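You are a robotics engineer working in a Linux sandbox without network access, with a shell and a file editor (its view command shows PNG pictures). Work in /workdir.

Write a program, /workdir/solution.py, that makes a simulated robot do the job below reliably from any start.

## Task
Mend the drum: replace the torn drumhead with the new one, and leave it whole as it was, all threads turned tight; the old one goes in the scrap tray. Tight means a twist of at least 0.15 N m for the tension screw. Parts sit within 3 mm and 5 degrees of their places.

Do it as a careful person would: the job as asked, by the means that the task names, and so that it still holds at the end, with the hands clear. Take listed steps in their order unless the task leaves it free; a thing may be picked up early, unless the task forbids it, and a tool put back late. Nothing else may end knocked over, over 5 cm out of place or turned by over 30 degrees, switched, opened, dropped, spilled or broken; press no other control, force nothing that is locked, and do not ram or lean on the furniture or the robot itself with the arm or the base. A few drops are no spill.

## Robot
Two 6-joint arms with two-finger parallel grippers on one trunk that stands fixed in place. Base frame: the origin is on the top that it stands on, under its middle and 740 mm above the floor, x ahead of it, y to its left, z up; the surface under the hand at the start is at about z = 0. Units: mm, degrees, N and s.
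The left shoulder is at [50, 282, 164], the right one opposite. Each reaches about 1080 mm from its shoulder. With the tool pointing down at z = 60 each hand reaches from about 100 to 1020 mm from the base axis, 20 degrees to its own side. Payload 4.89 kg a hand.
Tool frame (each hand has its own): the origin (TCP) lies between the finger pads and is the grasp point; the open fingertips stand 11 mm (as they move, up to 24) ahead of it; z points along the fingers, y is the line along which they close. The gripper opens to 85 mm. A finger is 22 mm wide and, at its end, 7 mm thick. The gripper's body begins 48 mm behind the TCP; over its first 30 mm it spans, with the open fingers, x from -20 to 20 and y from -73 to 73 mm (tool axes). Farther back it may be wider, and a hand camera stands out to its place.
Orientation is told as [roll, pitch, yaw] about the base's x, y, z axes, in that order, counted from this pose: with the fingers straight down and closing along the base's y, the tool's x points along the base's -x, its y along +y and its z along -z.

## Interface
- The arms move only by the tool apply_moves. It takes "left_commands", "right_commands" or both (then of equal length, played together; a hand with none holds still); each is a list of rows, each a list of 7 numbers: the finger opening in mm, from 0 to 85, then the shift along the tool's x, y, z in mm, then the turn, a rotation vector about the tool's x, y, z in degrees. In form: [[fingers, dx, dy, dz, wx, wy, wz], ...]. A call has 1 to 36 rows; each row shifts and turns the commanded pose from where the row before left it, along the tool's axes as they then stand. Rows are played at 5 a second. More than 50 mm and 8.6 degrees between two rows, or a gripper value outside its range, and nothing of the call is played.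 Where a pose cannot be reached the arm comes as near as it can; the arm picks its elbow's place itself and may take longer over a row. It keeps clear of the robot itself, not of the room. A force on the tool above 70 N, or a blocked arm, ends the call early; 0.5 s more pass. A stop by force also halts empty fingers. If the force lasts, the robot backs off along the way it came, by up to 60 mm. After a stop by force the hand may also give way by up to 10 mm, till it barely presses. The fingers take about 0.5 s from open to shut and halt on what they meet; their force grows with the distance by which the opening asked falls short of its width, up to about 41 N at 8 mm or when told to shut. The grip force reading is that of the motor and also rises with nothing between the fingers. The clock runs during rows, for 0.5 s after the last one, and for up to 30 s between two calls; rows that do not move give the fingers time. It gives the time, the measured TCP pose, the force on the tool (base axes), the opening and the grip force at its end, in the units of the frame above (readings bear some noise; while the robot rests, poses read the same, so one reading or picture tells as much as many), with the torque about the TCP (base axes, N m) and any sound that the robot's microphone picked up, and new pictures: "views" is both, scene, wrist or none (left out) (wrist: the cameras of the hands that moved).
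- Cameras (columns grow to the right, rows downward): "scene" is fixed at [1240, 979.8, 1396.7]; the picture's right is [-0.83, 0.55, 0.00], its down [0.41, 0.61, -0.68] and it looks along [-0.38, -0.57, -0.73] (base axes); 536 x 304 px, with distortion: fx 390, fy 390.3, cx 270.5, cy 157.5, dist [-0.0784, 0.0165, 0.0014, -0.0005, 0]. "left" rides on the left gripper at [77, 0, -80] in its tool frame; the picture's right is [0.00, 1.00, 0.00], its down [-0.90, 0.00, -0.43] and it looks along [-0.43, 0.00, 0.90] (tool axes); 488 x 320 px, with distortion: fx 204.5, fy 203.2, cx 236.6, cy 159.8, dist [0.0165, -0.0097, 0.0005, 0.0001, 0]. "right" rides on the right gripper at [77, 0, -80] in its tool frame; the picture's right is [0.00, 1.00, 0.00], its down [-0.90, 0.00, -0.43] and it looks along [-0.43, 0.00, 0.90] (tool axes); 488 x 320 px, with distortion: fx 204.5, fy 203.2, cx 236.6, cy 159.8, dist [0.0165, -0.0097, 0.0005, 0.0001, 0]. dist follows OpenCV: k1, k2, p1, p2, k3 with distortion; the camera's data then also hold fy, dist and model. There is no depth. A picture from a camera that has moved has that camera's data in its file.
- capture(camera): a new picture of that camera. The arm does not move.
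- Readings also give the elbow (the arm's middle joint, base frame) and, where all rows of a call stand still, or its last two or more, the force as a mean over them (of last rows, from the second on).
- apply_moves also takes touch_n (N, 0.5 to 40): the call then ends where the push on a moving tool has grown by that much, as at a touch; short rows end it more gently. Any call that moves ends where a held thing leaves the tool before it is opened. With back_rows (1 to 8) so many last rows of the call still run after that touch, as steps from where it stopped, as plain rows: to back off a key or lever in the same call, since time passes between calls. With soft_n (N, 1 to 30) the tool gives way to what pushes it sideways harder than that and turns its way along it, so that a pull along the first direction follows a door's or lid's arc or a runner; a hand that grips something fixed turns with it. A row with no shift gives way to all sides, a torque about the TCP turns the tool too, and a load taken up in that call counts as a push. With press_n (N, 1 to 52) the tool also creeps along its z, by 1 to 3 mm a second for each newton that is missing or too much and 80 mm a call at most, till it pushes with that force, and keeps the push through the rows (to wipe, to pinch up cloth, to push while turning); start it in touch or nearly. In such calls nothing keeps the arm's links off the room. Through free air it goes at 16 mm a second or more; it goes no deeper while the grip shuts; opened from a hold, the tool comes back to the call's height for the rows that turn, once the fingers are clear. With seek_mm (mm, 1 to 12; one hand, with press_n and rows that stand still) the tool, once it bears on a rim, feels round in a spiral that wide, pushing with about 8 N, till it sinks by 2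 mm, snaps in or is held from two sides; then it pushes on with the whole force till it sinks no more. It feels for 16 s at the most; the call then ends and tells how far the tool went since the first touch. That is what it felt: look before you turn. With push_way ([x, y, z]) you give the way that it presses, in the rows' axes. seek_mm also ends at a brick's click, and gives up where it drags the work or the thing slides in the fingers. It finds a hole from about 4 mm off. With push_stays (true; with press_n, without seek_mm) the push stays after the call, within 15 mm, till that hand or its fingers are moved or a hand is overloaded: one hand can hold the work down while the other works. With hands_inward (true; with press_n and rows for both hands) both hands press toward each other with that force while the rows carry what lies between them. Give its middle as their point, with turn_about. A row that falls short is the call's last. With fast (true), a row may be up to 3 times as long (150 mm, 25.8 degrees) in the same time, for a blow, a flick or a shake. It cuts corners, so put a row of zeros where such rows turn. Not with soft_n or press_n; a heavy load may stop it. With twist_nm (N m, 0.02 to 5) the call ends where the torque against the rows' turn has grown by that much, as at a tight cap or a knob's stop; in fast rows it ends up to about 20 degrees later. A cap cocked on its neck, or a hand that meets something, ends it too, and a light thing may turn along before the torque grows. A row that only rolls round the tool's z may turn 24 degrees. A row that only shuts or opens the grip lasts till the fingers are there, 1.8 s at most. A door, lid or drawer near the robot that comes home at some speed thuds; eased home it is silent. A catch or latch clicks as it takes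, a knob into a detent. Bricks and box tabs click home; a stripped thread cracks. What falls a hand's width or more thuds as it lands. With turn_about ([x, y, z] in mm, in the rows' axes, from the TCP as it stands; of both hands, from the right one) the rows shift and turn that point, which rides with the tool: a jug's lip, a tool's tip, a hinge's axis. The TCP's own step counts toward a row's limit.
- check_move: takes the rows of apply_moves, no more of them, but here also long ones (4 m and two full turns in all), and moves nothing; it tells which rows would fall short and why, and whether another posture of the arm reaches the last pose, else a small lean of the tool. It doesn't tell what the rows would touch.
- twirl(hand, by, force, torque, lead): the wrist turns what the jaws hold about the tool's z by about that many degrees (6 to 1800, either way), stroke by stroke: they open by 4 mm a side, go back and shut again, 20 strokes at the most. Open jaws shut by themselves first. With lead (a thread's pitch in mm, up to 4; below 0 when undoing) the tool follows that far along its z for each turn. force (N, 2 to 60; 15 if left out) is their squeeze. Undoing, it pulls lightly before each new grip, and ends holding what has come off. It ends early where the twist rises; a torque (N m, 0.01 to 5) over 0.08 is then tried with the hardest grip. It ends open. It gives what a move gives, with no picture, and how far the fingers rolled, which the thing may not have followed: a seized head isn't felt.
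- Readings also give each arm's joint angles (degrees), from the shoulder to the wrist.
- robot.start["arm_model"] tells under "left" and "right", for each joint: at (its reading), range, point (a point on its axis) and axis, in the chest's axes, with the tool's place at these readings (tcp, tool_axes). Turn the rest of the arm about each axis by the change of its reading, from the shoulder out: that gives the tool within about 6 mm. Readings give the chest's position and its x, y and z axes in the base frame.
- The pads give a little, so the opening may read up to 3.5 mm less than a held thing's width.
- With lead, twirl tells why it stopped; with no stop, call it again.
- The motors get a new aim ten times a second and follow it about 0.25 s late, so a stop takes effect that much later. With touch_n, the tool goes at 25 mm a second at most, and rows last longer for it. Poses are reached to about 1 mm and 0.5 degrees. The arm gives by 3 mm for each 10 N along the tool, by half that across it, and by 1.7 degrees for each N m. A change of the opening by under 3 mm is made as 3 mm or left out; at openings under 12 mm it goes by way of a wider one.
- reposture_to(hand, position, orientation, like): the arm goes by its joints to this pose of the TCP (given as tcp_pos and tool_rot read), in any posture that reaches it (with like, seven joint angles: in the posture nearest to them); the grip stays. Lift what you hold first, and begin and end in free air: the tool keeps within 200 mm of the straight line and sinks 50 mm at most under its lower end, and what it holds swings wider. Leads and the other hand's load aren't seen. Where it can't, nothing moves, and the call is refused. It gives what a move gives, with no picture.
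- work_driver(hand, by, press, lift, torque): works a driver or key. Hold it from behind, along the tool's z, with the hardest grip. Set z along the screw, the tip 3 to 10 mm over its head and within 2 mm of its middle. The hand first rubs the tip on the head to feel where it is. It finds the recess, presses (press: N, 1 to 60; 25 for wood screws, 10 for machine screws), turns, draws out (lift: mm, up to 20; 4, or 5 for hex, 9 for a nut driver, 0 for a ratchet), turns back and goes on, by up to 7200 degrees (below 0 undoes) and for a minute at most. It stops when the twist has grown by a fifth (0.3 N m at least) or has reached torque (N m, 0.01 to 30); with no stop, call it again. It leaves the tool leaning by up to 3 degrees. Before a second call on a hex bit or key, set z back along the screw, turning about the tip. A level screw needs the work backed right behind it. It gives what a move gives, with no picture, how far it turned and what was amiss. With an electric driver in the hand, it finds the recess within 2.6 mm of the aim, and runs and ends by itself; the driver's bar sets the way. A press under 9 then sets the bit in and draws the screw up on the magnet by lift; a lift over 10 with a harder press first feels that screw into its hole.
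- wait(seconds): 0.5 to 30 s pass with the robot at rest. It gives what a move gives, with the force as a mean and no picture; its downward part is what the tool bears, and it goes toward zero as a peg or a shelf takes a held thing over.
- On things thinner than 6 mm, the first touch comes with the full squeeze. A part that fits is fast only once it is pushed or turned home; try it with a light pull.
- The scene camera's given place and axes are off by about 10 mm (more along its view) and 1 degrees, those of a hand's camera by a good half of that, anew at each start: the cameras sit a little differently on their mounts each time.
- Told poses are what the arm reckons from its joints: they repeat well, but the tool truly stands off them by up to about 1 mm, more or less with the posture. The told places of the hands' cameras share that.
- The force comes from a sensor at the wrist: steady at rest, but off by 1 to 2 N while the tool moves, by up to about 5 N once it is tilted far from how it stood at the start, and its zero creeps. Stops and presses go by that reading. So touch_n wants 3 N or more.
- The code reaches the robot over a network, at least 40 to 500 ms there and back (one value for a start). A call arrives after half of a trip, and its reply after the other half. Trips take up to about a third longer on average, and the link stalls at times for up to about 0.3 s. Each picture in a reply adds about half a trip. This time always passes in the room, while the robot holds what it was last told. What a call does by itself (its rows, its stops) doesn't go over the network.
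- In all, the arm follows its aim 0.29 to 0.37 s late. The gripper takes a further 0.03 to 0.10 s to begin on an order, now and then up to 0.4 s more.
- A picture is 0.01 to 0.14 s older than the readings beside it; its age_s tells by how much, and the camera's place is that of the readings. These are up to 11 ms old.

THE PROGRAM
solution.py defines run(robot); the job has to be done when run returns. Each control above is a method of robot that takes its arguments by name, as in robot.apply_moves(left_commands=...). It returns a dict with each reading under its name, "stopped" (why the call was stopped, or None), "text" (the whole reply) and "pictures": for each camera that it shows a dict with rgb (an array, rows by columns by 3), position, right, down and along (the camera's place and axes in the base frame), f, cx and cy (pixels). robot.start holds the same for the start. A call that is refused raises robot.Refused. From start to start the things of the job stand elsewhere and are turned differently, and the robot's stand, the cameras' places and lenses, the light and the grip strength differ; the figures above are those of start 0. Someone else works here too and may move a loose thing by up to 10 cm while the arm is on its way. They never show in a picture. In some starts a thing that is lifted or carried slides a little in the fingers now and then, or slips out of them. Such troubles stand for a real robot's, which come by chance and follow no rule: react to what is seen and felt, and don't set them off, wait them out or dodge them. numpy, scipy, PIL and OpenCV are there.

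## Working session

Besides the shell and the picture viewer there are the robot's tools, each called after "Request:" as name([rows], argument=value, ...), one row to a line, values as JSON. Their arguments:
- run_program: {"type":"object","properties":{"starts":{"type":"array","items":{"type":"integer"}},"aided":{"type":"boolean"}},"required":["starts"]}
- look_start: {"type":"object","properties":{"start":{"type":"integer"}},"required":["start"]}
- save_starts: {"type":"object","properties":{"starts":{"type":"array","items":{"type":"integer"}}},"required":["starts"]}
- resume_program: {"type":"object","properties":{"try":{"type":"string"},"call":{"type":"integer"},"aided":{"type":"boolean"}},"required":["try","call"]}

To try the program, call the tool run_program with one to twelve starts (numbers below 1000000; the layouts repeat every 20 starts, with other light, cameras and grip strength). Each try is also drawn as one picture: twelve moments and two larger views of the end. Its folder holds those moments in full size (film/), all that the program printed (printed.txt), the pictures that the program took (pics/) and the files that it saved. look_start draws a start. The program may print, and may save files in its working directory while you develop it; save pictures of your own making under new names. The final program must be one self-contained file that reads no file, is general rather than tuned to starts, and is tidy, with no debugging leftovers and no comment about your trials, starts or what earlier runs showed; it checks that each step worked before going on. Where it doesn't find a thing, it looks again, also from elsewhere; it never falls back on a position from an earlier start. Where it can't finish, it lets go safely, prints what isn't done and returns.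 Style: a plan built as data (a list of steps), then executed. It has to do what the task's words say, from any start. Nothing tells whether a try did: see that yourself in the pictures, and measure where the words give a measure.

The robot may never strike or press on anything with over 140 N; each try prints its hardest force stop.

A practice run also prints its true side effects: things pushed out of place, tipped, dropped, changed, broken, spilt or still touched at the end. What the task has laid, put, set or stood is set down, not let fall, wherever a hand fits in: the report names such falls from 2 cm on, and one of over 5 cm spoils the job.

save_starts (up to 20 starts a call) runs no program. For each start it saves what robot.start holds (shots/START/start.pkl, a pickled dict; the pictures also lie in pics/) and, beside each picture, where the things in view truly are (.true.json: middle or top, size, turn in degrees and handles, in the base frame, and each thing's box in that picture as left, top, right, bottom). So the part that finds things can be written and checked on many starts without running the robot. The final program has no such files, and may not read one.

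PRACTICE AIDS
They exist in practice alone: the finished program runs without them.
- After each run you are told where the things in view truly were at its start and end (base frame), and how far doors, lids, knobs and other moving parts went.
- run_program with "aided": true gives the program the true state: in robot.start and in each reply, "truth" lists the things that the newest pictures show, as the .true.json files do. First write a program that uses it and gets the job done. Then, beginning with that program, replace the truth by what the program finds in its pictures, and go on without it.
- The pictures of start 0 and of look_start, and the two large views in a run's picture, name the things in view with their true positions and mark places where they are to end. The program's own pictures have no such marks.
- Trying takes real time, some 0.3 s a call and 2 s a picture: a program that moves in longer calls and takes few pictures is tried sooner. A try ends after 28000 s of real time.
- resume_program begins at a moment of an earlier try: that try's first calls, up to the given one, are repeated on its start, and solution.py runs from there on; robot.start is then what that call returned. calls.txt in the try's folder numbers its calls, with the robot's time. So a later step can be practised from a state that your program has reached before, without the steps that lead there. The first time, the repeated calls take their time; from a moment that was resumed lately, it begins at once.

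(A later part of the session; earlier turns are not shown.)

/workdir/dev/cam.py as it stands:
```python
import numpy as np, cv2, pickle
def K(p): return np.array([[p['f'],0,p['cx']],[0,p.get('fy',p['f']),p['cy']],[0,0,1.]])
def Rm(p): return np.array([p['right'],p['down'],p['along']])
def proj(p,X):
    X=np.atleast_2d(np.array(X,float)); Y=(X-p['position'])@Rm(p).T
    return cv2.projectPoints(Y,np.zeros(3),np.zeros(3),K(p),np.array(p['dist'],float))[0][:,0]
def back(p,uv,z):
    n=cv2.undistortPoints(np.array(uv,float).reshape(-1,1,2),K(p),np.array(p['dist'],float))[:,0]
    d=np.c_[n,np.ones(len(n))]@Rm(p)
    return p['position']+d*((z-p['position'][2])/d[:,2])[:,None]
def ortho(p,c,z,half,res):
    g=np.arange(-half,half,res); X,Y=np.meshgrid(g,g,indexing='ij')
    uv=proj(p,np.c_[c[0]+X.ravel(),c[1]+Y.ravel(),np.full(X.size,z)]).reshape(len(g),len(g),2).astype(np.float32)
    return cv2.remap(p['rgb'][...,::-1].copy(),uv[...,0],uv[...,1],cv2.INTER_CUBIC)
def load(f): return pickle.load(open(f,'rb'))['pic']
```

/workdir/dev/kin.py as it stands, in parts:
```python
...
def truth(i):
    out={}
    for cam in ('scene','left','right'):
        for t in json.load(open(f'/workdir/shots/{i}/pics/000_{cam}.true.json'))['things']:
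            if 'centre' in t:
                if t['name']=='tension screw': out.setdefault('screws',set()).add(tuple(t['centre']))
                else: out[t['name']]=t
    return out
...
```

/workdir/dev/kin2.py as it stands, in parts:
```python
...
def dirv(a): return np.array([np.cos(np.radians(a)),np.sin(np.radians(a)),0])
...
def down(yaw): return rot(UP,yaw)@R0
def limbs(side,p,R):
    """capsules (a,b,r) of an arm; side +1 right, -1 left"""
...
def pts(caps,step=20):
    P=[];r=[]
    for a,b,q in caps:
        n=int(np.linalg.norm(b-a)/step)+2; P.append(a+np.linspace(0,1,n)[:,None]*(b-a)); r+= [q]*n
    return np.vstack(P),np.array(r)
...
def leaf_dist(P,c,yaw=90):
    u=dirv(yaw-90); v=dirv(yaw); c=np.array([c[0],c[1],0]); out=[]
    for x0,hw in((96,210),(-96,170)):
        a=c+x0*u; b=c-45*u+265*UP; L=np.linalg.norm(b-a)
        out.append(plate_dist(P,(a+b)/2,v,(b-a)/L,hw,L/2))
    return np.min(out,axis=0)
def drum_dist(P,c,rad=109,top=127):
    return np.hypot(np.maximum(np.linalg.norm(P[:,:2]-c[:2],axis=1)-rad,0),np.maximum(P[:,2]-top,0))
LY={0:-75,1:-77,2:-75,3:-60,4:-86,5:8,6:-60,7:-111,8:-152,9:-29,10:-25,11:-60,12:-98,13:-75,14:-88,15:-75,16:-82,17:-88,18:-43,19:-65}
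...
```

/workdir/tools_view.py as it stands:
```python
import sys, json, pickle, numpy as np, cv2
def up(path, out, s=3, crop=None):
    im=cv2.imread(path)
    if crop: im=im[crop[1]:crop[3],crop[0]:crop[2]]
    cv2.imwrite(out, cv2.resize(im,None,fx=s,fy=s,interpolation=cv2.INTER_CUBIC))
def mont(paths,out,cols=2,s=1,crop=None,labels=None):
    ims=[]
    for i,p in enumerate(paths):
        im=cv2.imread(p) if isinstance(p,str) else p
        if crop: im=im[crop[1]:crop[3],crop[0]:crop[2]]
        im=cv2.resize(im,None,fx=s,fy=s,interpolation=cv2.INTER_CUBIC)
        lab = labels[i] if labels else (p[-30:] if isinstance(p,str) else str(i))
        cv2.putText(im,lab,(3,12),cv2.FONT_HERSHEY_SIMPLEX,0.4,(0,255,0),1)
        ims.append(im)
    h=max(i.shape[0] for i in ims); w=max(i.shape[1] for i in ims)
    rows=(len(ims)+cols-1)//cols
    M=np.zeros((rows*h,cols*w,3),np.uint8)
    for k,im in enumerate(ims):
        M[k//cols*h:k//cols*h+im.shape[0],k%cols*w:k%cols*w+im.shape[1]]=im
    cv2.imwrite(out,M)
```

```bash
cd /workdir/dev; cat > s2.py <<'EOF'
from kin2 import *
for i in range(20):
    T=truth(i); leaf=([200,LY[i]],90)
    dr=np.array(T['small drum']['centre']); y=T['small drum']['yaw']
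    out=[]
    for k in range(4):
        p=dr+96*dirv(y+45+90*k); p[2]=140; o=[]
        for side in(-1,1):
            q=limbs(side,p,down(0))
            if q is None: o.append(' XX'); continue
            P,r=pts(q[0][:6],10); o.append(f"{(leaf_dist(P,*leaf)-r).min():3.0f}")
        out.append(f"({p[0]:.0f},{p[1]:4.0f}) L{o[0]} R{o[1]}")
    st=T['screw stand']; o2=[]
    for k in(-70,-23,23,70):
        p=np.array(st['centre'])+k*dirv(st['yaw']-90); p[2]=88; o=[]
        for side in(-1,1):
            q=limbs(side,p,down(0))
            if q is None: o.append(' XX'); continue
            P,r=pts(q[0][:6],10); o.append(f"{(leaf_dist(P,*leaf)-r).min():.0f}")
        o2.append('/'.join(o))
    print(f'{i:2d}',' | '.join(out),'stand',*o2)
EOF
python s2.py
```

```text
 0 (507,  -9) L132 R 73 | (509,-145) L104 R 61 | (645,-143) L 44 R 21 | (643,  -7) L 86 R 26 stand 118/98 147/84 132/70 118/54
 1 (536,-169) L 85 R 52 | (558,-303) L-13 R 17 | (692,-281) L XX R -8 | (670,-147) L 31 R 12 stand 135/72 122/57 111/41 101/23
 2 (522, -55) L120 R 67 | (520,-191) L 83 R 48 | (656,-193) L 10 R 13 | (658, -57) L 69 R 20 stand 124/97 146/84 133/69 121/53
 3 (405,  35) L154 R105 | (396,-100) L150 R 91 | (531,-109) L 95 R 61 | (540,  26) L113 R 62 stand 129/76 115/60 103/44 91/26
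 4 (555, -15) L123 R 57 | (522,-146) L105 R 56 | (653,-179) L 28 R 15 | (686, -48) L 71 R 10 stand 127/48 115/31 104/14 93/-5
 5 (490,  58) L 91 R 93 | (488, -78) L 86 R 99 | (624, -80) L 30 R 54 | (626,  56) L 43 R 39 stand 88/85 74/67 61/49 48/29
 6 (482,   5) L132 R 81 | (410,-111) L143 R 86 | (526,-183) L 75 R 54 | (598, -67) L 78 R 41 stand 138/86 123/70 110/55 97/37
 7 (556, -67) L132 R 55 | (547,-202) L 87 R 36 | (682,-211) L XX R  3 | (691, -76) L 81 R  8 stand 126/81 162/79 159/71 146/56
 8 (489,-144) L166 R 40 | (582,-243) L 70 R 22 | (681,-150) L 87 R  9 | (588, -51) L158 R 45 stand 190/55 177/53 164/39 152/22
 9 (525, 111) L 98 R 63 | (492, -20) L107 R 83 | (623, -53) L 51 R 36 | (656,  78) L 57 R 13 stand 116/88 103/72 91/55 79/36
10 (501,  10) L103 R 80 | (527,-124) L 75 R 69 | (661, -98) L 22 R 25 | (635,  36) L 58 R 28 stand 89/57 78/40 66/21 55/-1
11 (454, -13) L140 R 90 | (498,-141) L101 R 68 | (626, -97) L 59 R 30 | (582,  31) L100 R 47 stand 133/91 128/76 115/60 102/43
12 (393, -40) L152 R 85 | (412,-175) L148 R 54 | (547,-156) L 99 R 49 | (528, -21) L141 R 66 stand 109/99 147/87 154/72 141/56
13 (516, -60) L121 R 68 | (533,-195) L 75 R 46 | (668,-178) L 14 R 11 | (651, -43) L 75 R 23 stand 143/81 129/65 116/49 104/31
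14 (522,   9) L139 R 68 | (442,-101) L150 R 73 | (552,-181) L 79 R 45 | (632, -71) L 85 R 29 stand 107/101 145/87 147/72 134/56
15 (442, -32) L153 R 93 | (420,-166) L134 R 63 | (554,-188) L 68 R 44 | (576, -54) L100 R 49 stand 145/83 131/68 117/52 103/35
16 (436,  -7) L162 R 94 | (458,-141) L131 R 64 | (592,-119) L 81 R 40 | (570,  15) L118 R 51 stand 152/84 138/68 125/52 112/35
17 (465,  15) L158 R 86 | (419,-113) L157 R 73 | (547,-159) L 91 R 50 | (593, -31) L108 R 44 stand 154/83 144/68 132/53 121/37
18 (529,-188) L 64 R 55 | (585,-312) L XX R 21 | (709,-256) L XX R -3 | (653,-132) L 23 R 21 stand 123/85 109/70 95/54 82/37
19 (530, -46) L112 R 64 | (552,-180) L 67 R 46 | (686,-158) L  8 R  7 | (664, -24) L 67 R 18 stand 135/80 120/64 106/48 93/31
```

```bash
cd /workdir; cat runs/010_start18/printed.txt | cut -c1-260 | sed -n 10,40p; ls runs/007_start8 runs/008_start7 runs/002_start1
```

```text
#15  t=14.5 r [619.0, -222.2, 269.8] [0.1, -0.2, 141.8] err [0.0, -0.2, -0.2] F [0.4, 1.0, 0.7] T [-0.16, 0.07, 0.0] o 85.2 0.1
#16  t=15.6 r [643.7, -190.3, 214.9] [0.2, -0.2, 141.6] err [-0.2, 0.4, -0.1] F [-0.2, 0.4, 0.3] T [-0.06, -0.05, 0.01] o 85.2 0.1
#18  t=16.9 r [643.6, -190.3, 280.1] [0.0, -0.1, 141.6] err [-0.3, 0.4, 0.1] F [-0.1, 1.0, 0.1] T [-0.16, -0.01, 0.0] o 85.2 0.0
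#19  t=19.4 r [643.4, -190.3, 279.6] [-0.1, -0.2, -45.3] err [-0.5, 0.4, -0.4] F [0.3, 0.7, 0.4] T [-0.1, 0.05, 0.0] o 85.2 0.1
#20  t=21.3 r [426.4, -306.4, 230.2] [0.1, -0.2, -45.1] err [-0.6, 0.6, 0.2] F [0.1, 0.6, 0.9] T [-0.08, 0.02, 0.0] o 85.2 0.1
#22  t=23.3 r [426.1, -307.5, 229.9] [0.1, -0.3, 89.9] err [-0.9, -0.5, -0.1] F [0.0, 0.5, 1.0] T [-0.08, 0.03, 0.02] o 85.2 0.0
#23  t=26.7 r [492.7, 55.7, 230.0] [0.1, -0.3, 89.8] err [-0.3, -1.3, 0.0] F [-0.4, 0.5, 0.7] T [-0.08, -0.05, 0.0] o 85.2 0.0
#25  t=29.2 r [492.1, 57.2, 229.8] [-0.1, 0.1, 0.0] err [-0.9, 0.2, -0.2] F [0.4, 0.0, 0.1] T [-0.02, 0.04, 0.0] o 85.2 0.0
#26  t=31.7 r [448.5, -300.5, 330.1] [0.1, 0.0, 0.0] err [-1.5, -0.5, 0.1] F [0.0, 1.1, 0.6] T [-0.17, 0.0, 0.02] o 85.2 0.1
#27  t=34.0 l [449.7, 298.7, 329.7] [-0.1, -0.1, -173.9] err [-0.3, -1.3, -0.3] F [-0.2, -0.4, 0.2] T [0.05, -0.03, 0.0] o 85.2 0.0
#28  t=38.0 l [609.5, -189.1, 268.2] [-0.1, -0.1, -173.7] err [10.5, 2.9, -1.8] F [0.1, 0.2, 0.3] T [-0.03, 0.02, -0.01] o 85.2 0.0
#30  t=40.6 l [609.5, -189.5, 268.3] [-0.1, 0.4, -83.4] err [10.5, 2.5, -1.7] F [0.0, 0.4, 0.0] T [-0.07, 0.0, -0.02] o 85.2 0.0
#31  t=41.7 l [649.4, -185.2, 213.0] [-0.2, 0.4, -83.5] err [10.6, 3.2, -2.0] F [-0.3, 0.2, 0.6] T [-0.02, -0.04, -0.01] o 85.2 0.0
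#33  t=43.3 l [649.4, -185.1, 213.0] [0.3, 0.0, 6.3] err [10.6, 3.3, -2.0] F [-0.7, 0.5, 0.7] T [-0.07, -0.09, -0.01] o 85.2 0.1
#34  t=44.4 l [609.6, -189.2, 268.5] [0.3, -0.1, 6.2] err [10.6, 2.8, -1.5] F [0.0, 0.5, -0.1] T [-0.07, 0.0, -0.01] o 85.2 0.1
#36  t=46.1 l [609.3, -189.1, 268.0] [-0.1, -0.1, 96.7] err [10.3, 2.9, -2.0] F [-0.1, 0.1, 0.3] T [-0.01, -0.01, -0.01] o 85.2 0.0
#37  t=47.2 l [649.5, -184.9, 213.6] [0.0, -0.1, 96.4] err [10.7, 3.5, -1.4] F [0.5, -0.2, 0.8] T [0.01, 0.08, 0.0] o 85.2 0.1
#39  t=49.7 l [648.4, -186.0, 257.8] [-0.6, 0.5, 96.3] err [0.0, 0.0, 0.0] F [1.6, -1.6, -2.3] T [0.16, 0.15, -0.02] o 85.2 0.0 the left upper arm leant on something, up to 82 N hardest press of base, trunk or arm so far: 82 N stops so far: 1 stopped in row 2 
#40  t=52.2 l [648.2, -186.2, 253.1] [0.5, -0.5, -90.0] err [-0.2, -0.2, -4.7] F [-0.1, 0.2, 0.4] T [-0.04, -0.01, -0.01] o 85.2 0.2 the left upper arm leant on something, up to 7 N hardest press of base, trunk or arm so far: 82 N stops so far: 1
#41  t=54.3 l [512.8, 57.1, 195.9] [0.2, 0.0, -89.9] err [-0.2, 0.1, -4.1] F [0.0, 0.1, 0.1] T [0.01, -0.01, -0.01] o 85.2 0.1 hardest press of base, trunk or arm so far: 82 N stops so far: 1
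#43  t=56.2 l [472.6, 256.9, 225.2] [0.1, -0.1, -89.9] err [-1.4, -0.1, -4.8] F [0.2, -0.3, 0.4] T [0.05, 0.01, -0.02] o 85.2 0.0 hardest press of base, trunk or arm so far: 82 N stops so far: 1
#45  t=57.9 l [418.9, 179.9, 375.5] [0.2, 0.3, -89.9] err [-1.1, -0.1, -4.5] F [0.1, 0.2, 0.1] T [-0.04, 0.03, -0.02] o 85.2 0.1 hardest press of base, trunk or arm so far: 82 N stops so far: 1
#46  t=60.6 l [419.3, 180.0, 375.7] [0.1, -0.2, 125.5] err [-0.7, -0.0, -4.3] F [0.2, 0.5, -0.1] T [-0.06, 0.02, -0.01] o 85.2 0.0 hardest press of base, trunk or arm so far: 82 N stops so far: 1
leaf [('drum leaflet', [198.0, -46.0, 133.0], 89.0, 0)]
#48  t=62.6 l [419.1, 179.9, 375.7] [0.0, -0.3, 0.2] err [-0.9, -0.1, -4.3] F [-0.2, 0.6, 0.2] T [-0.08, -0.02, -0.01] o 85.2 0.1 hardest press of base, trunk or arm so far: 82 N stops so far: 1
#49  t=63.9 l [449.1, 300.5, 325.6] [-0.2, -0.1, 0.0] err [-0.9, 0.5, -4.4] F [-0.2, -0.3, 0.5] T [0.04, -0.03, -0.02] o 85.2 0.1 hardest press of base, trunk or arm so far: 82 N stops so far: 1
runs/002_start1:
calls.txt
d1.pkl
d1.png
d2.pkl
d2.png
d3_0.pkl
d3_0.png
d3_1.pkl
d3_1.png
d3_2.pkl
d3_2.png
d3_3.pkl
d3_3.png
film
film.png
leaf1.pkl
leaf1.png
leaf2.pkl
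leaf2.png
pics
printed.txt
solution.py

runs/007_start8:
b0.pkl
b0.png
b1.pkl
b1.png
calls.txt
film
film.png
l0.pkl
l0.png
l1.pkl
l1.png
l10.pkl
l10.png
l2.pkl
l2.png
l3.pkl
l3.png
l4.pkl
l4.png
l5.pkl
l5.png
l6.pkl
l6.png
l7.pkl
l7.png
l8.pkl
l8.png
l9.pkl
l9.png
pics
printed.txt
solution.py

runs/008_start7:
b0.pkl
b0.png
calls.txt
film
film.png
l1.pkl
l1.png
l10.pkl
l10.png
l11.pkl
l11.png
l2.pkl
l2.png
l3.pkl
l3.png
l4.pkl
l4.png
l5.pkl
l5.png
l6.pkl
l6.png
l7.pkl
l7.png
l8.pkl
l8.png
l9.pkl
l9.png
pics
printed.txt
solution.py
```

```bash
cd /workdir; python -c "
import sys; sys.path.insert(0,'dev')
from tools_view import *
from cam import *
ims=[];labs=[]
for s in [1,3,5,6,8,9,10,11,13,17,18,19]:
    out=None
    for n in ('sl','sr'):
        p=load(f'runs/010_start{s}/{n}.pkl')
        xs=np.arange(100,800,4.); ys=np.arange(-800,800,4.); X,Y=np.meshgrid(xs,ys,indexing='ij')
        uv=proj(p,np.c_[X.ravel(),Y.ravel(),0*X.ravel()]).reshape(*X.shape,2).astype(np.float32)
        im=cv2.remap(p['rgb'][...,::-1].copy(),uv[...,0],uv[...,1],cv2.INTER_LINEAR)
        if out is None: out=im
        else: out[:,ys<-20]=im[:,ys<-20]
    ims.append(out); labs.append(str(s))
mont(ims,'v/a.png',cols=3,s=1.2,labels=labs)
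"
```

```text
(no output)
```

View /workdir/v/a.png

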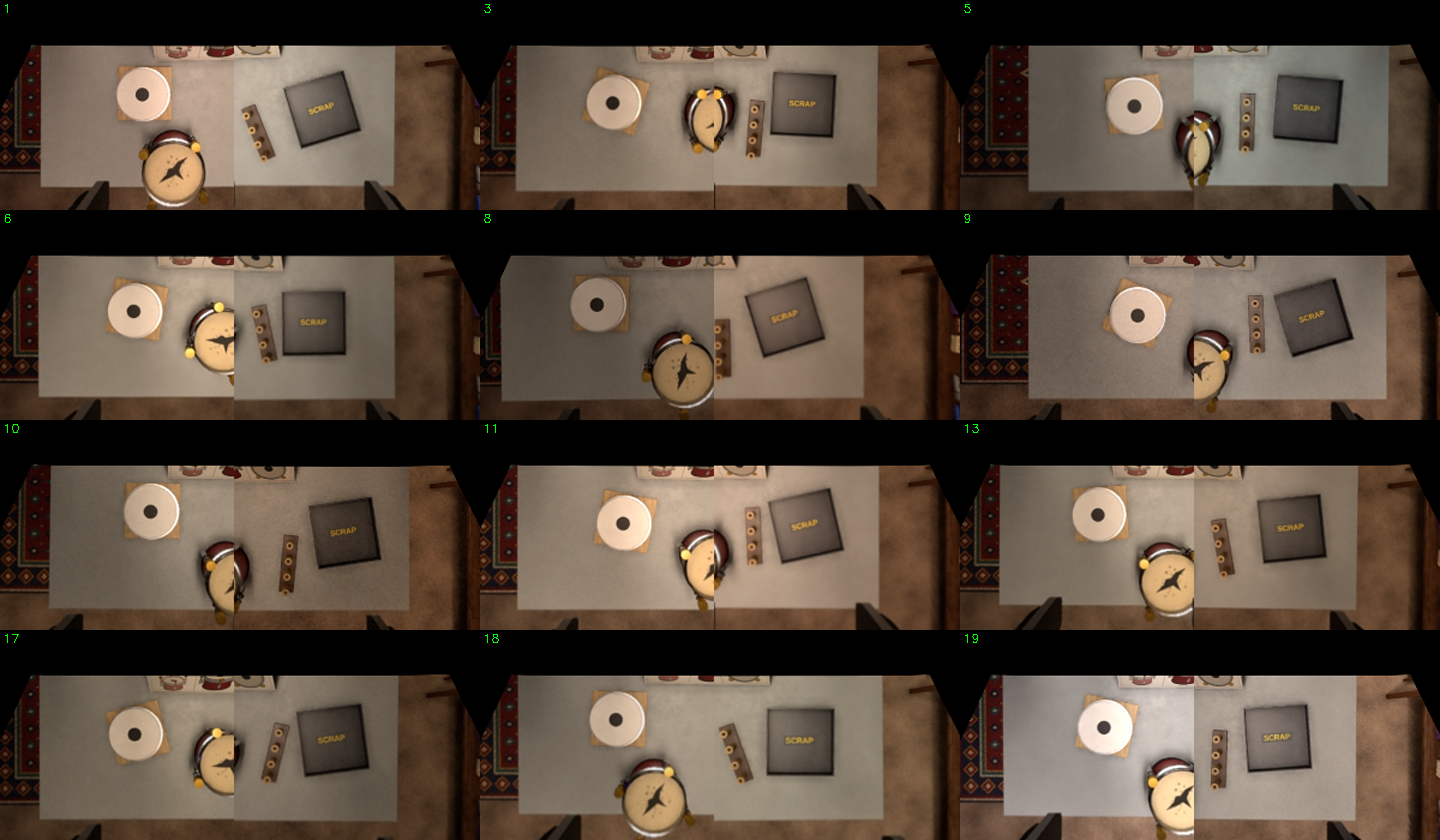

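```bash
cd /workdir/dev; cat > s3.py <<'EOF'
from kin2 import *
def rect(P,t,hx,hy):
    d=P-np.array(t['centre'][:2]); a=d@dirv(t['yaw'])[:2]; b=d@dirv(t['yaw']+90)[:2]
    return np.hypot(np.maximum(abs(a)-hx,0),np.maximum(abs(b)-hy,0))
for i in range(20):
    T=truth(i); leaf=([200,LY[i]],90)
    dr=np.array(T['small drum']['centre']); y=T['small drum']['yaw']
    X,Y=np.meshgrid(np.arange(200,680,10.),np.arange(-500,520,10.)); P=np.c_[X.ravel(),Y.ravel()]
    m=np.min([np.linalg.norm(P-dr[:2],axis=1)-100,rect(P,T['drumhead stand'],90,90),rect(P,T['screw stand'],25,95),rect(P,T['scrap tray'],103,103),
       rect(P,dict(centre=[200,LY[i]],yaw=0),96,210)],axis=0)-84
    edge=np.minimum(720-P[:,0],LY[i]+600-P[:,1])-84
    sc=np.minimum(m,edge+25); out=[]
    for side in(-1,1):
        best=None
        for k in np.argsort(-sc)[:400]:
            if sc[k]<0 or (best and sc[k]<best[0]): break
            for a in range(0,360,30):
                p=np.array([*P[k],33])+82*dirv(a); q=limbs(side,p,down(0))
                if q is None or q[2]<170: continue
                Q,r=pts(q[0][:7],15); c=min((leaf_dist(Q,*leaf)-r).min(),(drum_dist(Q,dr,100,113)-r).min()-10)
                s=min(sc[k],c*2)
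                if best is None or s>best[0]: best=(round(s),P[k].tolist(),round(sc[k]),a,round(c))
        out.append(best)
    print(i,out)
EOF
python s3.py
```

```text
0 [(81, [200.0, 300.0], 81, 330, 84), (89, [200.0, 370.0], 89, 330, 73)]
1 [(63, [200.0, 280.0], 63, 300, 32), (64, [200.0, 400.0], 64, 0, 66)]
2 [(81, [200.0, 300.0], 81, 330, 84), (88, [200.0, 360.0], 88, 0, 90)]
3 [(62, [210.0, -500.0], 62, 60, 36), (70, [200.0, 410.0], 70, 330, 91)]
4 [(67, [200.0, -470.0], 77, 30, 33), (63, [200.0, 280.0], 63, 0, 50)]
5 [(133, [200.0, -480.0], 141, 60, 67), (130, [240.0, -500.0], 130, 300, 73)]
6 [(73, [210.0, 310.0], 73, 330, 82), (87, [200.0, 390.0], 87, 330, 77)]
7 [(67, [200.0, 250.0], 67, 0, 113), (67, [200.0, 250.0], 67, 0, 47)]
8 [(60, [200.0, 210.0], 60, 0, 114), (60, [200.0, 210.0], 60, 0, 46)]
9 [(124, [300.0, -480.0], 127, 90, 62), (87, [270.0, -500.0], 157, 270, 43)]
10 [(85, [200.0, -500.0], 85, 60, 43), (72, [200.0, 350.0], 72, 120, 40)]
11 [(74, [220.0, -500.0], 75, 60, 37), (60, [200.0, 420.0], 60, 0, 42)]
12 [(68, [220.0, -460.0], 68, 30, 40), (57, [200.0, 260.0], 57, 150, 29)]
13 [(66, [200.0, 290.0], 66, 330, 74), (66, [200.0, 290.0], 66, 120, 48)]
14 [(73, [200.0, 290.0], 73, 330, 87), (73, [200.0, 290.0], 73, 120, 49)]
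15 [(72, [210.0, -460.0], 72, 30, 42), (77, [200.0, 380.0], 77, 330, 81)]
16 [(80, [220.0, -460.0], 80, 30, 40), (64, [200.0, 390.0], 64, 330, 96)]
17 [(73, [210.0, -460.0], 73, 30, 38), (73, [200.0, 280.0], 73, 0, 52)]
18 [(68, [220.0, 320.0], 68, 330, 77), (93, [200.0, 400.0], 93, 0, 66)]
19 [(65, [210.0, -500.0], 72, 60, 33), (66, [200.0, 400.0], 66, 330, 90)]
```

```bash
cd /workdir; python - <<'EOF'
import pickle,numpy as np,glob
for s in [1,3,5,6,8,9,10,11,13,17,18,19]:
    H={}
    for n in ['sl','sr','sc','cr0','cr1','cr2','cr3','nr','str','cl0','cl1','cl2','cl3','stl','trl','leaf']:
        for t in pickle.load(open(f'runs/010_start{s}/{n}.pkl','rb'))['truth']:
            if 'centre' in t and t['name']!='tension screw': H.setdefault(t['name'],[]).append((n,tuple(t['centre']),t['yaw'],tuple(t['size'])))
    print(s,[(k,v[0][1:3],[x[:3] for x in v if x[1:3]!=v[0][1:3]][:1]) for k,v in H.items() if len({x[1:3] for x in v})>1], H['drum leaflet'][0][1:3], {v[0][3] for v in H.values()}==globals().setdefault('S0',{v[0][3] for v in H.values()}))
EOF
sed -i 's/np.arange(200,680,10.)/np.arange(240,680,10.)/; s/rect(P,dict(centre/np.linalg.norm(P-[60,420],axis=1)-100,np.linalg.norm(P-[60,-420],axis=1)-100,rect(P,dict(centre/; s/np.arange(-500,520,10.)/np.arange(-200,520,10.)/; s/for side in(-1,1):/for side in(-1,):/' dev/s3.py; cd dev; python s3.py
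```

```text
1 [] ((201.0, -77.0, 133.0), 91.0) True
3 [] ((203.0, -60.0, 133.0), 90.0) True
5 [] ((199.0, 8.0, 133.0), 91.0) True
6 [] ((200.0, -60.0, 133.0), 89.0) True
8 [] ((205.0, -152.0, 133.0), 90.0) True
9 [] ((197.0, -29.0, 133.0), 89.0) True
10 [] ((200.0, -25.0, 133.0), 90.0) True
11 [] ((199.0, -60.0, 133.0), 89.0) True
13 [] ((200.0, -75.0, 133.0), 90.0) True
17 [] ((207.0, -88.0, 133.0), 90.0) True
18 [('drum leaflet', ((197.0, -43.0, 133.0), 89.0), [('stl', (198.0, -46.0, 133.0), 89.0)])] ((197.0, -43.0, 133.0), 89.0) True
19 [] ((199.0, -65.0, 133.0), 90.0) True
0 [(39, [240.0, 280.0], 39, 0, 115)]
1 [(36, [420.0, -110.0], 36, 30, 44)]
2 [(48, [240.0, 270.0], 48, 0, 110)]
3 [(32, [620.0, -190.0], 32, 60, 18)]
4 [(34, [420.0, 20.0], 34, 270, 33)]
5 [(35, [260.0, 510.0], 35, 330, 30)]
6 [(43, [240.0, 280.0], 43, 0, 101)]
7 [(30, [240.0, 220.0], 30, 0, 100)]
8 [(30, [240.0, 180.0], 30, 330, 63)]
9 [(32, [240.0, 300.0], 32, 330, 59)]
10 [(31, [240.0, 300.0], 31, 0, 80)]
11 [(30, [630.0, 450.0], 30, 0, 98)]
12 [(34, [240.0, 230.0], 34, 0, 98)]
13 [(31, [240.0, 250.0], 31, 0, 96)]
14 [(34, [240.0, 260.0], 34, 330, 75)]
15 [(29, [240.0, 300.0], 29, 330, 98)]
16 [(28, [240.0, 250.0], 28, 330, 63)]
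17 [(38, [240.0, 250.0], 38, 0, 106)]
18 [(39, [420.0, -120.0], 39, 30, 37)]
19 [(27, [270.0, 440.0], 27, 0, 99)]
```

```bash
cd /workdir; mkdir -p src; cat > src/a_core.py <<'EOF'
"""Mend the drum: swap the torn head for the new one and turn the tension screws tight.

Units are mm, degrees, N and N m, in the robot's base frame. A tool pose is the six numbers
(x, y, z, tilt about x, tilt about y, yaw); a thing's place is (x, y, yaw).
"""
import itertools

import cv2
import numpy as np
from scipy import ndimage, optimize
from scipy.spatial.transform import Rotation

UP = np.array([0.0, 0.0, 1.0])
TOOL_DOWN = np.diag([-1.0, 1.0, -1.0])


class Trouble(Exception):
    """A step did not work out."""


# ---------------------------------------------------------------- geometry

def heading(angle):
    a = np.radians(angle)
    return np.stack([np.cos(a), np.sin(a), np.zeros_like(a)], axis=-1)


def bearing(v):
    return np.degrees(np.arctan2(v[1], v[0]))


def wrap(angle, period=360.0):
    return (angle + period / 2) % period - period / 2


def at(place, z):
    return np.array([place[0], place[1], z], float)


def apart(a, b):
    return float(np.hypot(a[0] - b[0], a[1] - b[1]))


def turned(vector):
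    return cv2.Rodrigues(np.radians(np.asarray(vector, float)))[0]


def pose(point, yaw, tilt=(0.0, 0.0)):
    return np.array([*point, tilt[0], tilt[1], yaw], float)


def axes(p):
    return turned([p[3], p[4], 0]) @ turned([0, 0, p[5]]) @ TOOL_DOWN


def pose_from(point, rot, near_yaw):
    swing = np.cross(-UP, rot[:, 2])
    sine = np.linalg.norm(swing)
    swing *= np.degrees(np.arctan2(sine, -rot[2, 2])) / max(sine, 1e-9)
    yaw = bearing((turned(-swing) @ rot @ TOOL_DOWN)[:, 0])
    return pose(point, near_yaw + wrap(yaw - near_yaw), swing)


def raised(p, z):
    return np.array([p[0], p[1], z, *p[3:]], float)


def between(a, b, step, turn=8.2):
    """Poses that lead from a to b in steps no longer than asked."""
    n = int(np.ceil(max(np.linalg.norm(b[:3] - a[:3]) / step, np.linalg.norm(b[3:] - a[3:]) / turn, 1)))
    return [a + (b - a) * (i + 1) / n for i in range(n)]


# ---------------------------------------------------------------- the robot

class Arm:
    """One arm: its readings and the pose it was last told to take."""

    def __init__(self, rig, name, side):
        self.rig, self.name, self.side = rig, name, side
        self.base = np.array([60.0, -420.0 * side, 164.0])
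        self.aim = self.pose
        self.grip = min(85.0, self.opening)

    def read(self, key):
        return self.rig.reply[f"{self.name}_{key}"]

    @property
    def pose(self):
        joints = self.read("joint angles")
        rot = Rotation.from_euler("xyz", self.read("tool_rot"), degrees=True).as_matrix() @ TOOL_DOWN
        return pose_from(self.read("tcp_pos"), rot, self.side * (joints[0] - joints[6]))

    @property
    def opening(self):
        return self.read("opening")

    @property
    def force(self):
        return np.array(self.rig.reply.get(f"{self.name}_mean force", self.read("contact_force")), float)

    @property
    def twist(self):
        return self.read("torque")[2]

    def mid_yaw(self, point):
        """The yaw at which the last joint stands in the middle of its range."""
        reach = max(apart(point, self.base), 135.0)
        return bearing(np.asarray(point)[:3] - self.base) - self.side * np.degrees(np.arcsin(134 / reach))

    def fit(self, p, period=360.0):
        """The same pose, with the yaw that suits the last joint best."""
        mid = self.mid_yaw(p[:3] - 242 * axes(p)[:, 2])
        return np.array([*p[:5], mid + wrap(p[5] - mid, period)])

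    def rows(self, poses, grip):
        rows, last = [], self.aim
        for p in poses:
            frame = axes(last)
            turn = Rotation.from_matrix(frame.T @ axes(p)).as_rotvec(degrees=True)
            rows.append([float(v) for v in (grip, *(frame.T @ (p[:3] - last[:3])), *np.round(turn, 6))])
            last = p
        return rows

    def go(self, *targets, grip=None, step=45.0, **options):
        poses = []
        for target in targets:
            poses += between(poses[-1] if poses else self.aim, np.asarray(target, float), step)
        return self.rig.play({self: poses}, {self: grip}, **options)

    def shift(self, vector, **options):
        return self.go(self.aim + [*vector, 0, 0, 0], **options)

    def roll(self, yaw, **options):
        target = np.array([*self.aim[:5], yaw])
        return self.rig.play({self: between(self.aim, target, 45.0, 23.5)}, **options)

    def fingers(self, grip, rows=2):
        return self.rig.play({self: [self.aim] * rows}, {self: grip})

    def rest(self):
        """Stand still for a moment and give the mean force."""
        self.rig.play({self: [self.aim] * 3})
        return self.force

    def trust_readings(self, share=0.4):
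        self.aim = self.aim + share * (self.pose - self.aim)


class Rig:
    """Both arms, and the calls that move them."""

    def __init__(self, robot):
        self.robot, self.reply = robot, robot.start
        self.left, self.right = Arm(self, "left", -1), Arm(self, "right", 1)
        self.arms = (self.left, self.right)

    def other(self, arm):
        return self.left if arm is self.right else self.right

    def play(self, paths, grips=None, **options):
        """Take each arm through its poses, one a row. False if the move was cut short."""
        length = max(len(poses) for poses in paths.values())
        paths = {arm: list(poses) + [poses[-1]] * (length - len(poses)) for arm, poses in paths.items()}
        for arm, grip in (grips or {}).items():
            arm.grip = arm.grip if grip is None else grip
        for start in range(0, length, 36):
            part = {arm: poses[start:start + 36] for arm, poses in paths.items()}
            rows = {f"{arm.name}_commands": arm.rows(poses, arm.grip) for arm, poses in part.items()}
            self.reply = self.robot.apply_moves(**rows, **options)
            cut = bool(self.reply["stopped"]) or any(w in self.reply["text"] for w in ("out of reach", "measured one"))
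            for arm, poses in part.items():
                arm.aim = arm.pose if cut else poses[-1]
            if cut:
                return False
        return True
EOF
cat > src/dev.py <<'EOF'

# ---- development hooks
import pickle
TRUTH={}
class Spy:
    def __init__(s,robot,verbose=True):
        s.r=robot; s.start=robot.start; s.Refused=robot.Refused; s.n=0; s.last=robot.start; s.verbose=verbose; s.note(robot.start); s.log=open('log.txt','w')
    def note(s,r):
        new={}
        for t in r.get('truth') or []:
            if 'centre' in t: new.setdefault(t['name'],[]).append(t)
        TRUTH.update(new)
    def say(s,*a): print(*a,file=s.log,flush=True)
    def apply_moves(s,**k):
        L=s.last=s.r.apply_moves(**k); s.n+=1
        ex=[l.replace('the force on the tool changed by as much as was asked','TOUCH').split('; the commanded')[0][:200] for l in L['text'].split('\n') if not l.startswith(('left_','right_','chest','time')) and 'joints allow' not in l and 'so far' not in l]
        for h in('left','right'):
            if h+'_commands' in k:
                s.say(f"#{s.n} t={L['time_s']} {h[0]}",L[h+'_tcp_pos'],L[h+'_tool_rot'],'F',L.get(h+'_mean force',L[h+'_contact_force']),'T',L[h+'_torque'],'o',L[h+'_opening'],L[h+'_grasp_force'],{a:b for a,b in k.items() if 'commands' not in a} or '',*ex)
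        return L
    def capture(s,camera):
        r=s.r.capture(camera=camera); s.n+=1; s.note(r); s.pic=r
        return r
    def snap(s,cam,name,show=()):
        r=s.capture(getattr(cam,'name',cam)); pic=r['pictures'][getattr(cam,'name',cam)]
        pickle.dump(dict(pic=pic,truth=r.get('truth'),read={k:v for k,v in s.last.items() if k!='pictures'}),open(name+'.pkl','wb'))
        cv2.imwrite(name+'.png',pic['rgb'][...,::-1])
        s.say(f'#{s.n}',name,[(t['name'],t['centre'],t['yaw'],t['tilt']) for t in r['truth'] if 'centre' in t and any(w in t['name'] for w in show)])
def true(name): t=TRUTH[name][0]; return np.array([*t['centre'][:2],t['yaw']],float)
EOF
cat > dev/e10.py <<'EOF'
def pair(g,c,z,phi,gap):
    d=heading(phi)
    return {g.left:g.left.fit(pose(at(c,z)+gap*d,phi+180)),g.right:g.right.fit(pose(at(c,z)-gap*d,phi+180))}
def both(g,T,step=45,**k):
    n=max(len(between(a.aim,p,step)) for a,p in T.items())
    return g.play({a:[a.aim+(p-a.aim)*(i+1)/n for i in range(n)] for a,p in T.items()},**k)
def run(robot):
    S=Spy(robot); g=Rig(S); L,R=g.left,g.right
    R.go(raised(R.aim,260)); R.go(pose([430,-290,300],0))
    S.snap('scene','s0',['hoop','small'])
    c=true('small drum')
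    L.go(raised(L.aim,260)); L.go(L.fit(pose(at(c,260),-90)),grip=85); S.snap(L,'hoop_on',['hoop','small'])
    w=at(c,0)+82*heading(c[2])
    L.go(L.fit(pose(at(w,200),c[2]-90)),grip=25); L.go(raised(L.aim,142))
    for d in ([.3,0,0],[0,.3,0],[-.3,0,0],[0,-.3,0]):
        for i in range(4): L.shift(d)
    L.go(raised(L.aim,120),touch_n=4); L.shift([0,0,1.5]); L.fingers(0,3); L.rest()
    L.shift([0,0,30],step=5); L.go(raised(L.aim,220)); L.rest(); S.snap(L,'hoop_held',['hoop','small'])
    L.go(pose([245+82,280,220],L.aim[5]-91)); L.go(raised(L.aim,50)); L.rest(); L.go(raised(L.aim,15),touch_n=5); L.rest(); L.fingers(25); L.go(raised(L.aim,200))
    L.go(pose([260,280,200],L.aim[5]),grip=85); S.snap(L,'hoop_parked',['hoop'])
    L.go(raised(L.aim,260)); L.go(L.fit(pose(at(c,260),-90))); S.snap(L,'old_on',['torn','small'])
    L.grip=R.grip=22
    both(g,pair(g,c,200,90,104)); both(g,pair(g,c,81+23.3,90,104)); S.snap(L,'pre',['torn','small']); S.snap('scene','pre_s')
    both(g,pair(g,c,81+23.3,90,97)); g.play({L:[L.aim]*3,R:[R.aim]*3})
    for gap in (96,95,94,93):
        both(g,pair(g,c,81+23.3,90,gap)); g.play({L:[L.aim]*3,R:[R.aim]*3})
    for z in (108,115,135,170):
        both(g,pair(g,c,z,90,93),step=5); g.play({L:[L.aim]*3,R:[R.aim]*3}); S.snap(L,f'lift{z}',['torn','small'])
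    S.snap('scene','lift_s')
EOF
cat src/a_core.py src/dev.py dev/e10.py > solution.py; sed -n 130,137p runs/006_start0/calls.txt
```

```text
130 349.0 s capture
131 352.4 s apply_moves
132 353.5 s apply_moves
133 353.7 s capture
134 357.8 s apply_moves
135 357.9 s capture
```

Request:
resume_program(try="006_start0", call=135, aided=true)

```text
start 0: the program ran to its end; ended at 439 s after 71 calls; force stops 0; side effects: tom torn head is still touched; picture: runs/011_start0/film.png
truly, at the start (base frame, mm): small drum middle [576.0, -76.0, 50.0], turned 91.0 degrees; new drumhead middle [446.0, -312.0, 40.0], turned 84.0 degrees; drum hoop middle [576.0, -76.0, 102.0], turned 91.0 degrees; tension screw middle [506.0, -9.0, 94.0], turned 91.0 degrees; tension screw middle [509.0, -145.0, 94.0], turned 91.0 degrees; tension screw middle [645.0, -142.0, 94.0], turned 91.0 degrees; tension screw middle [642.0, -6.0, 94.0], turned 91.0 degrees; torn drumhead middle [576.0, -76.0, 92.0], turned 91.0 degrees; scrap tray top [468.0, 286.0, 5.0], turned 83.0 degrees; scrap tray middle [468.0, 286.0, 14.0], turned 83.0 degrees; screw stand middle [466.0, 64.0, 23.0], turned 81.0 degrees; drumhead stand middle [446.0, -312.0, 24.0], turned 84.0 degrees
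truly, at the end (base frame, mm): small drum middle [575.0, -76.0, 50.0], turned 91.0 degrees; new drumhead middle [446.0, -312.0, 40.0], turned 84.0 degrees; drum hoop middle [244.0, 279.0, 10.0], turned 0.0 degrees; tension screw middle [490.0, 60.0, 41.0], turned 6.0 degrees; tension screw middle [395.0, 76.0, 41.0], turned -40.0 degrees; tension screw middle [443.0, 68.0, 41.0], turned -35.0 degrees; tension screw middle [536.0, 53.0, 43.0], turned 5.0 degrees; torn drumhead middle [575.0, -75.0, 158.0], turned 90.0 degrees; scrap tray top [468.0, 286.0, 5.0], turned 83.0 degrees; screw stand middle [466.0, 64.0, 23.0], turned 81.0 degrees; drumhead stand middle [446.0, -312.0, 24.0], turned 84.0 degrees; scrap tray middle [468.0, 286.0, 14.0], turned 83.0 degrees; drum leaflet middle [202.0, -76.0, 133.0], turned 91.0 degrees
```

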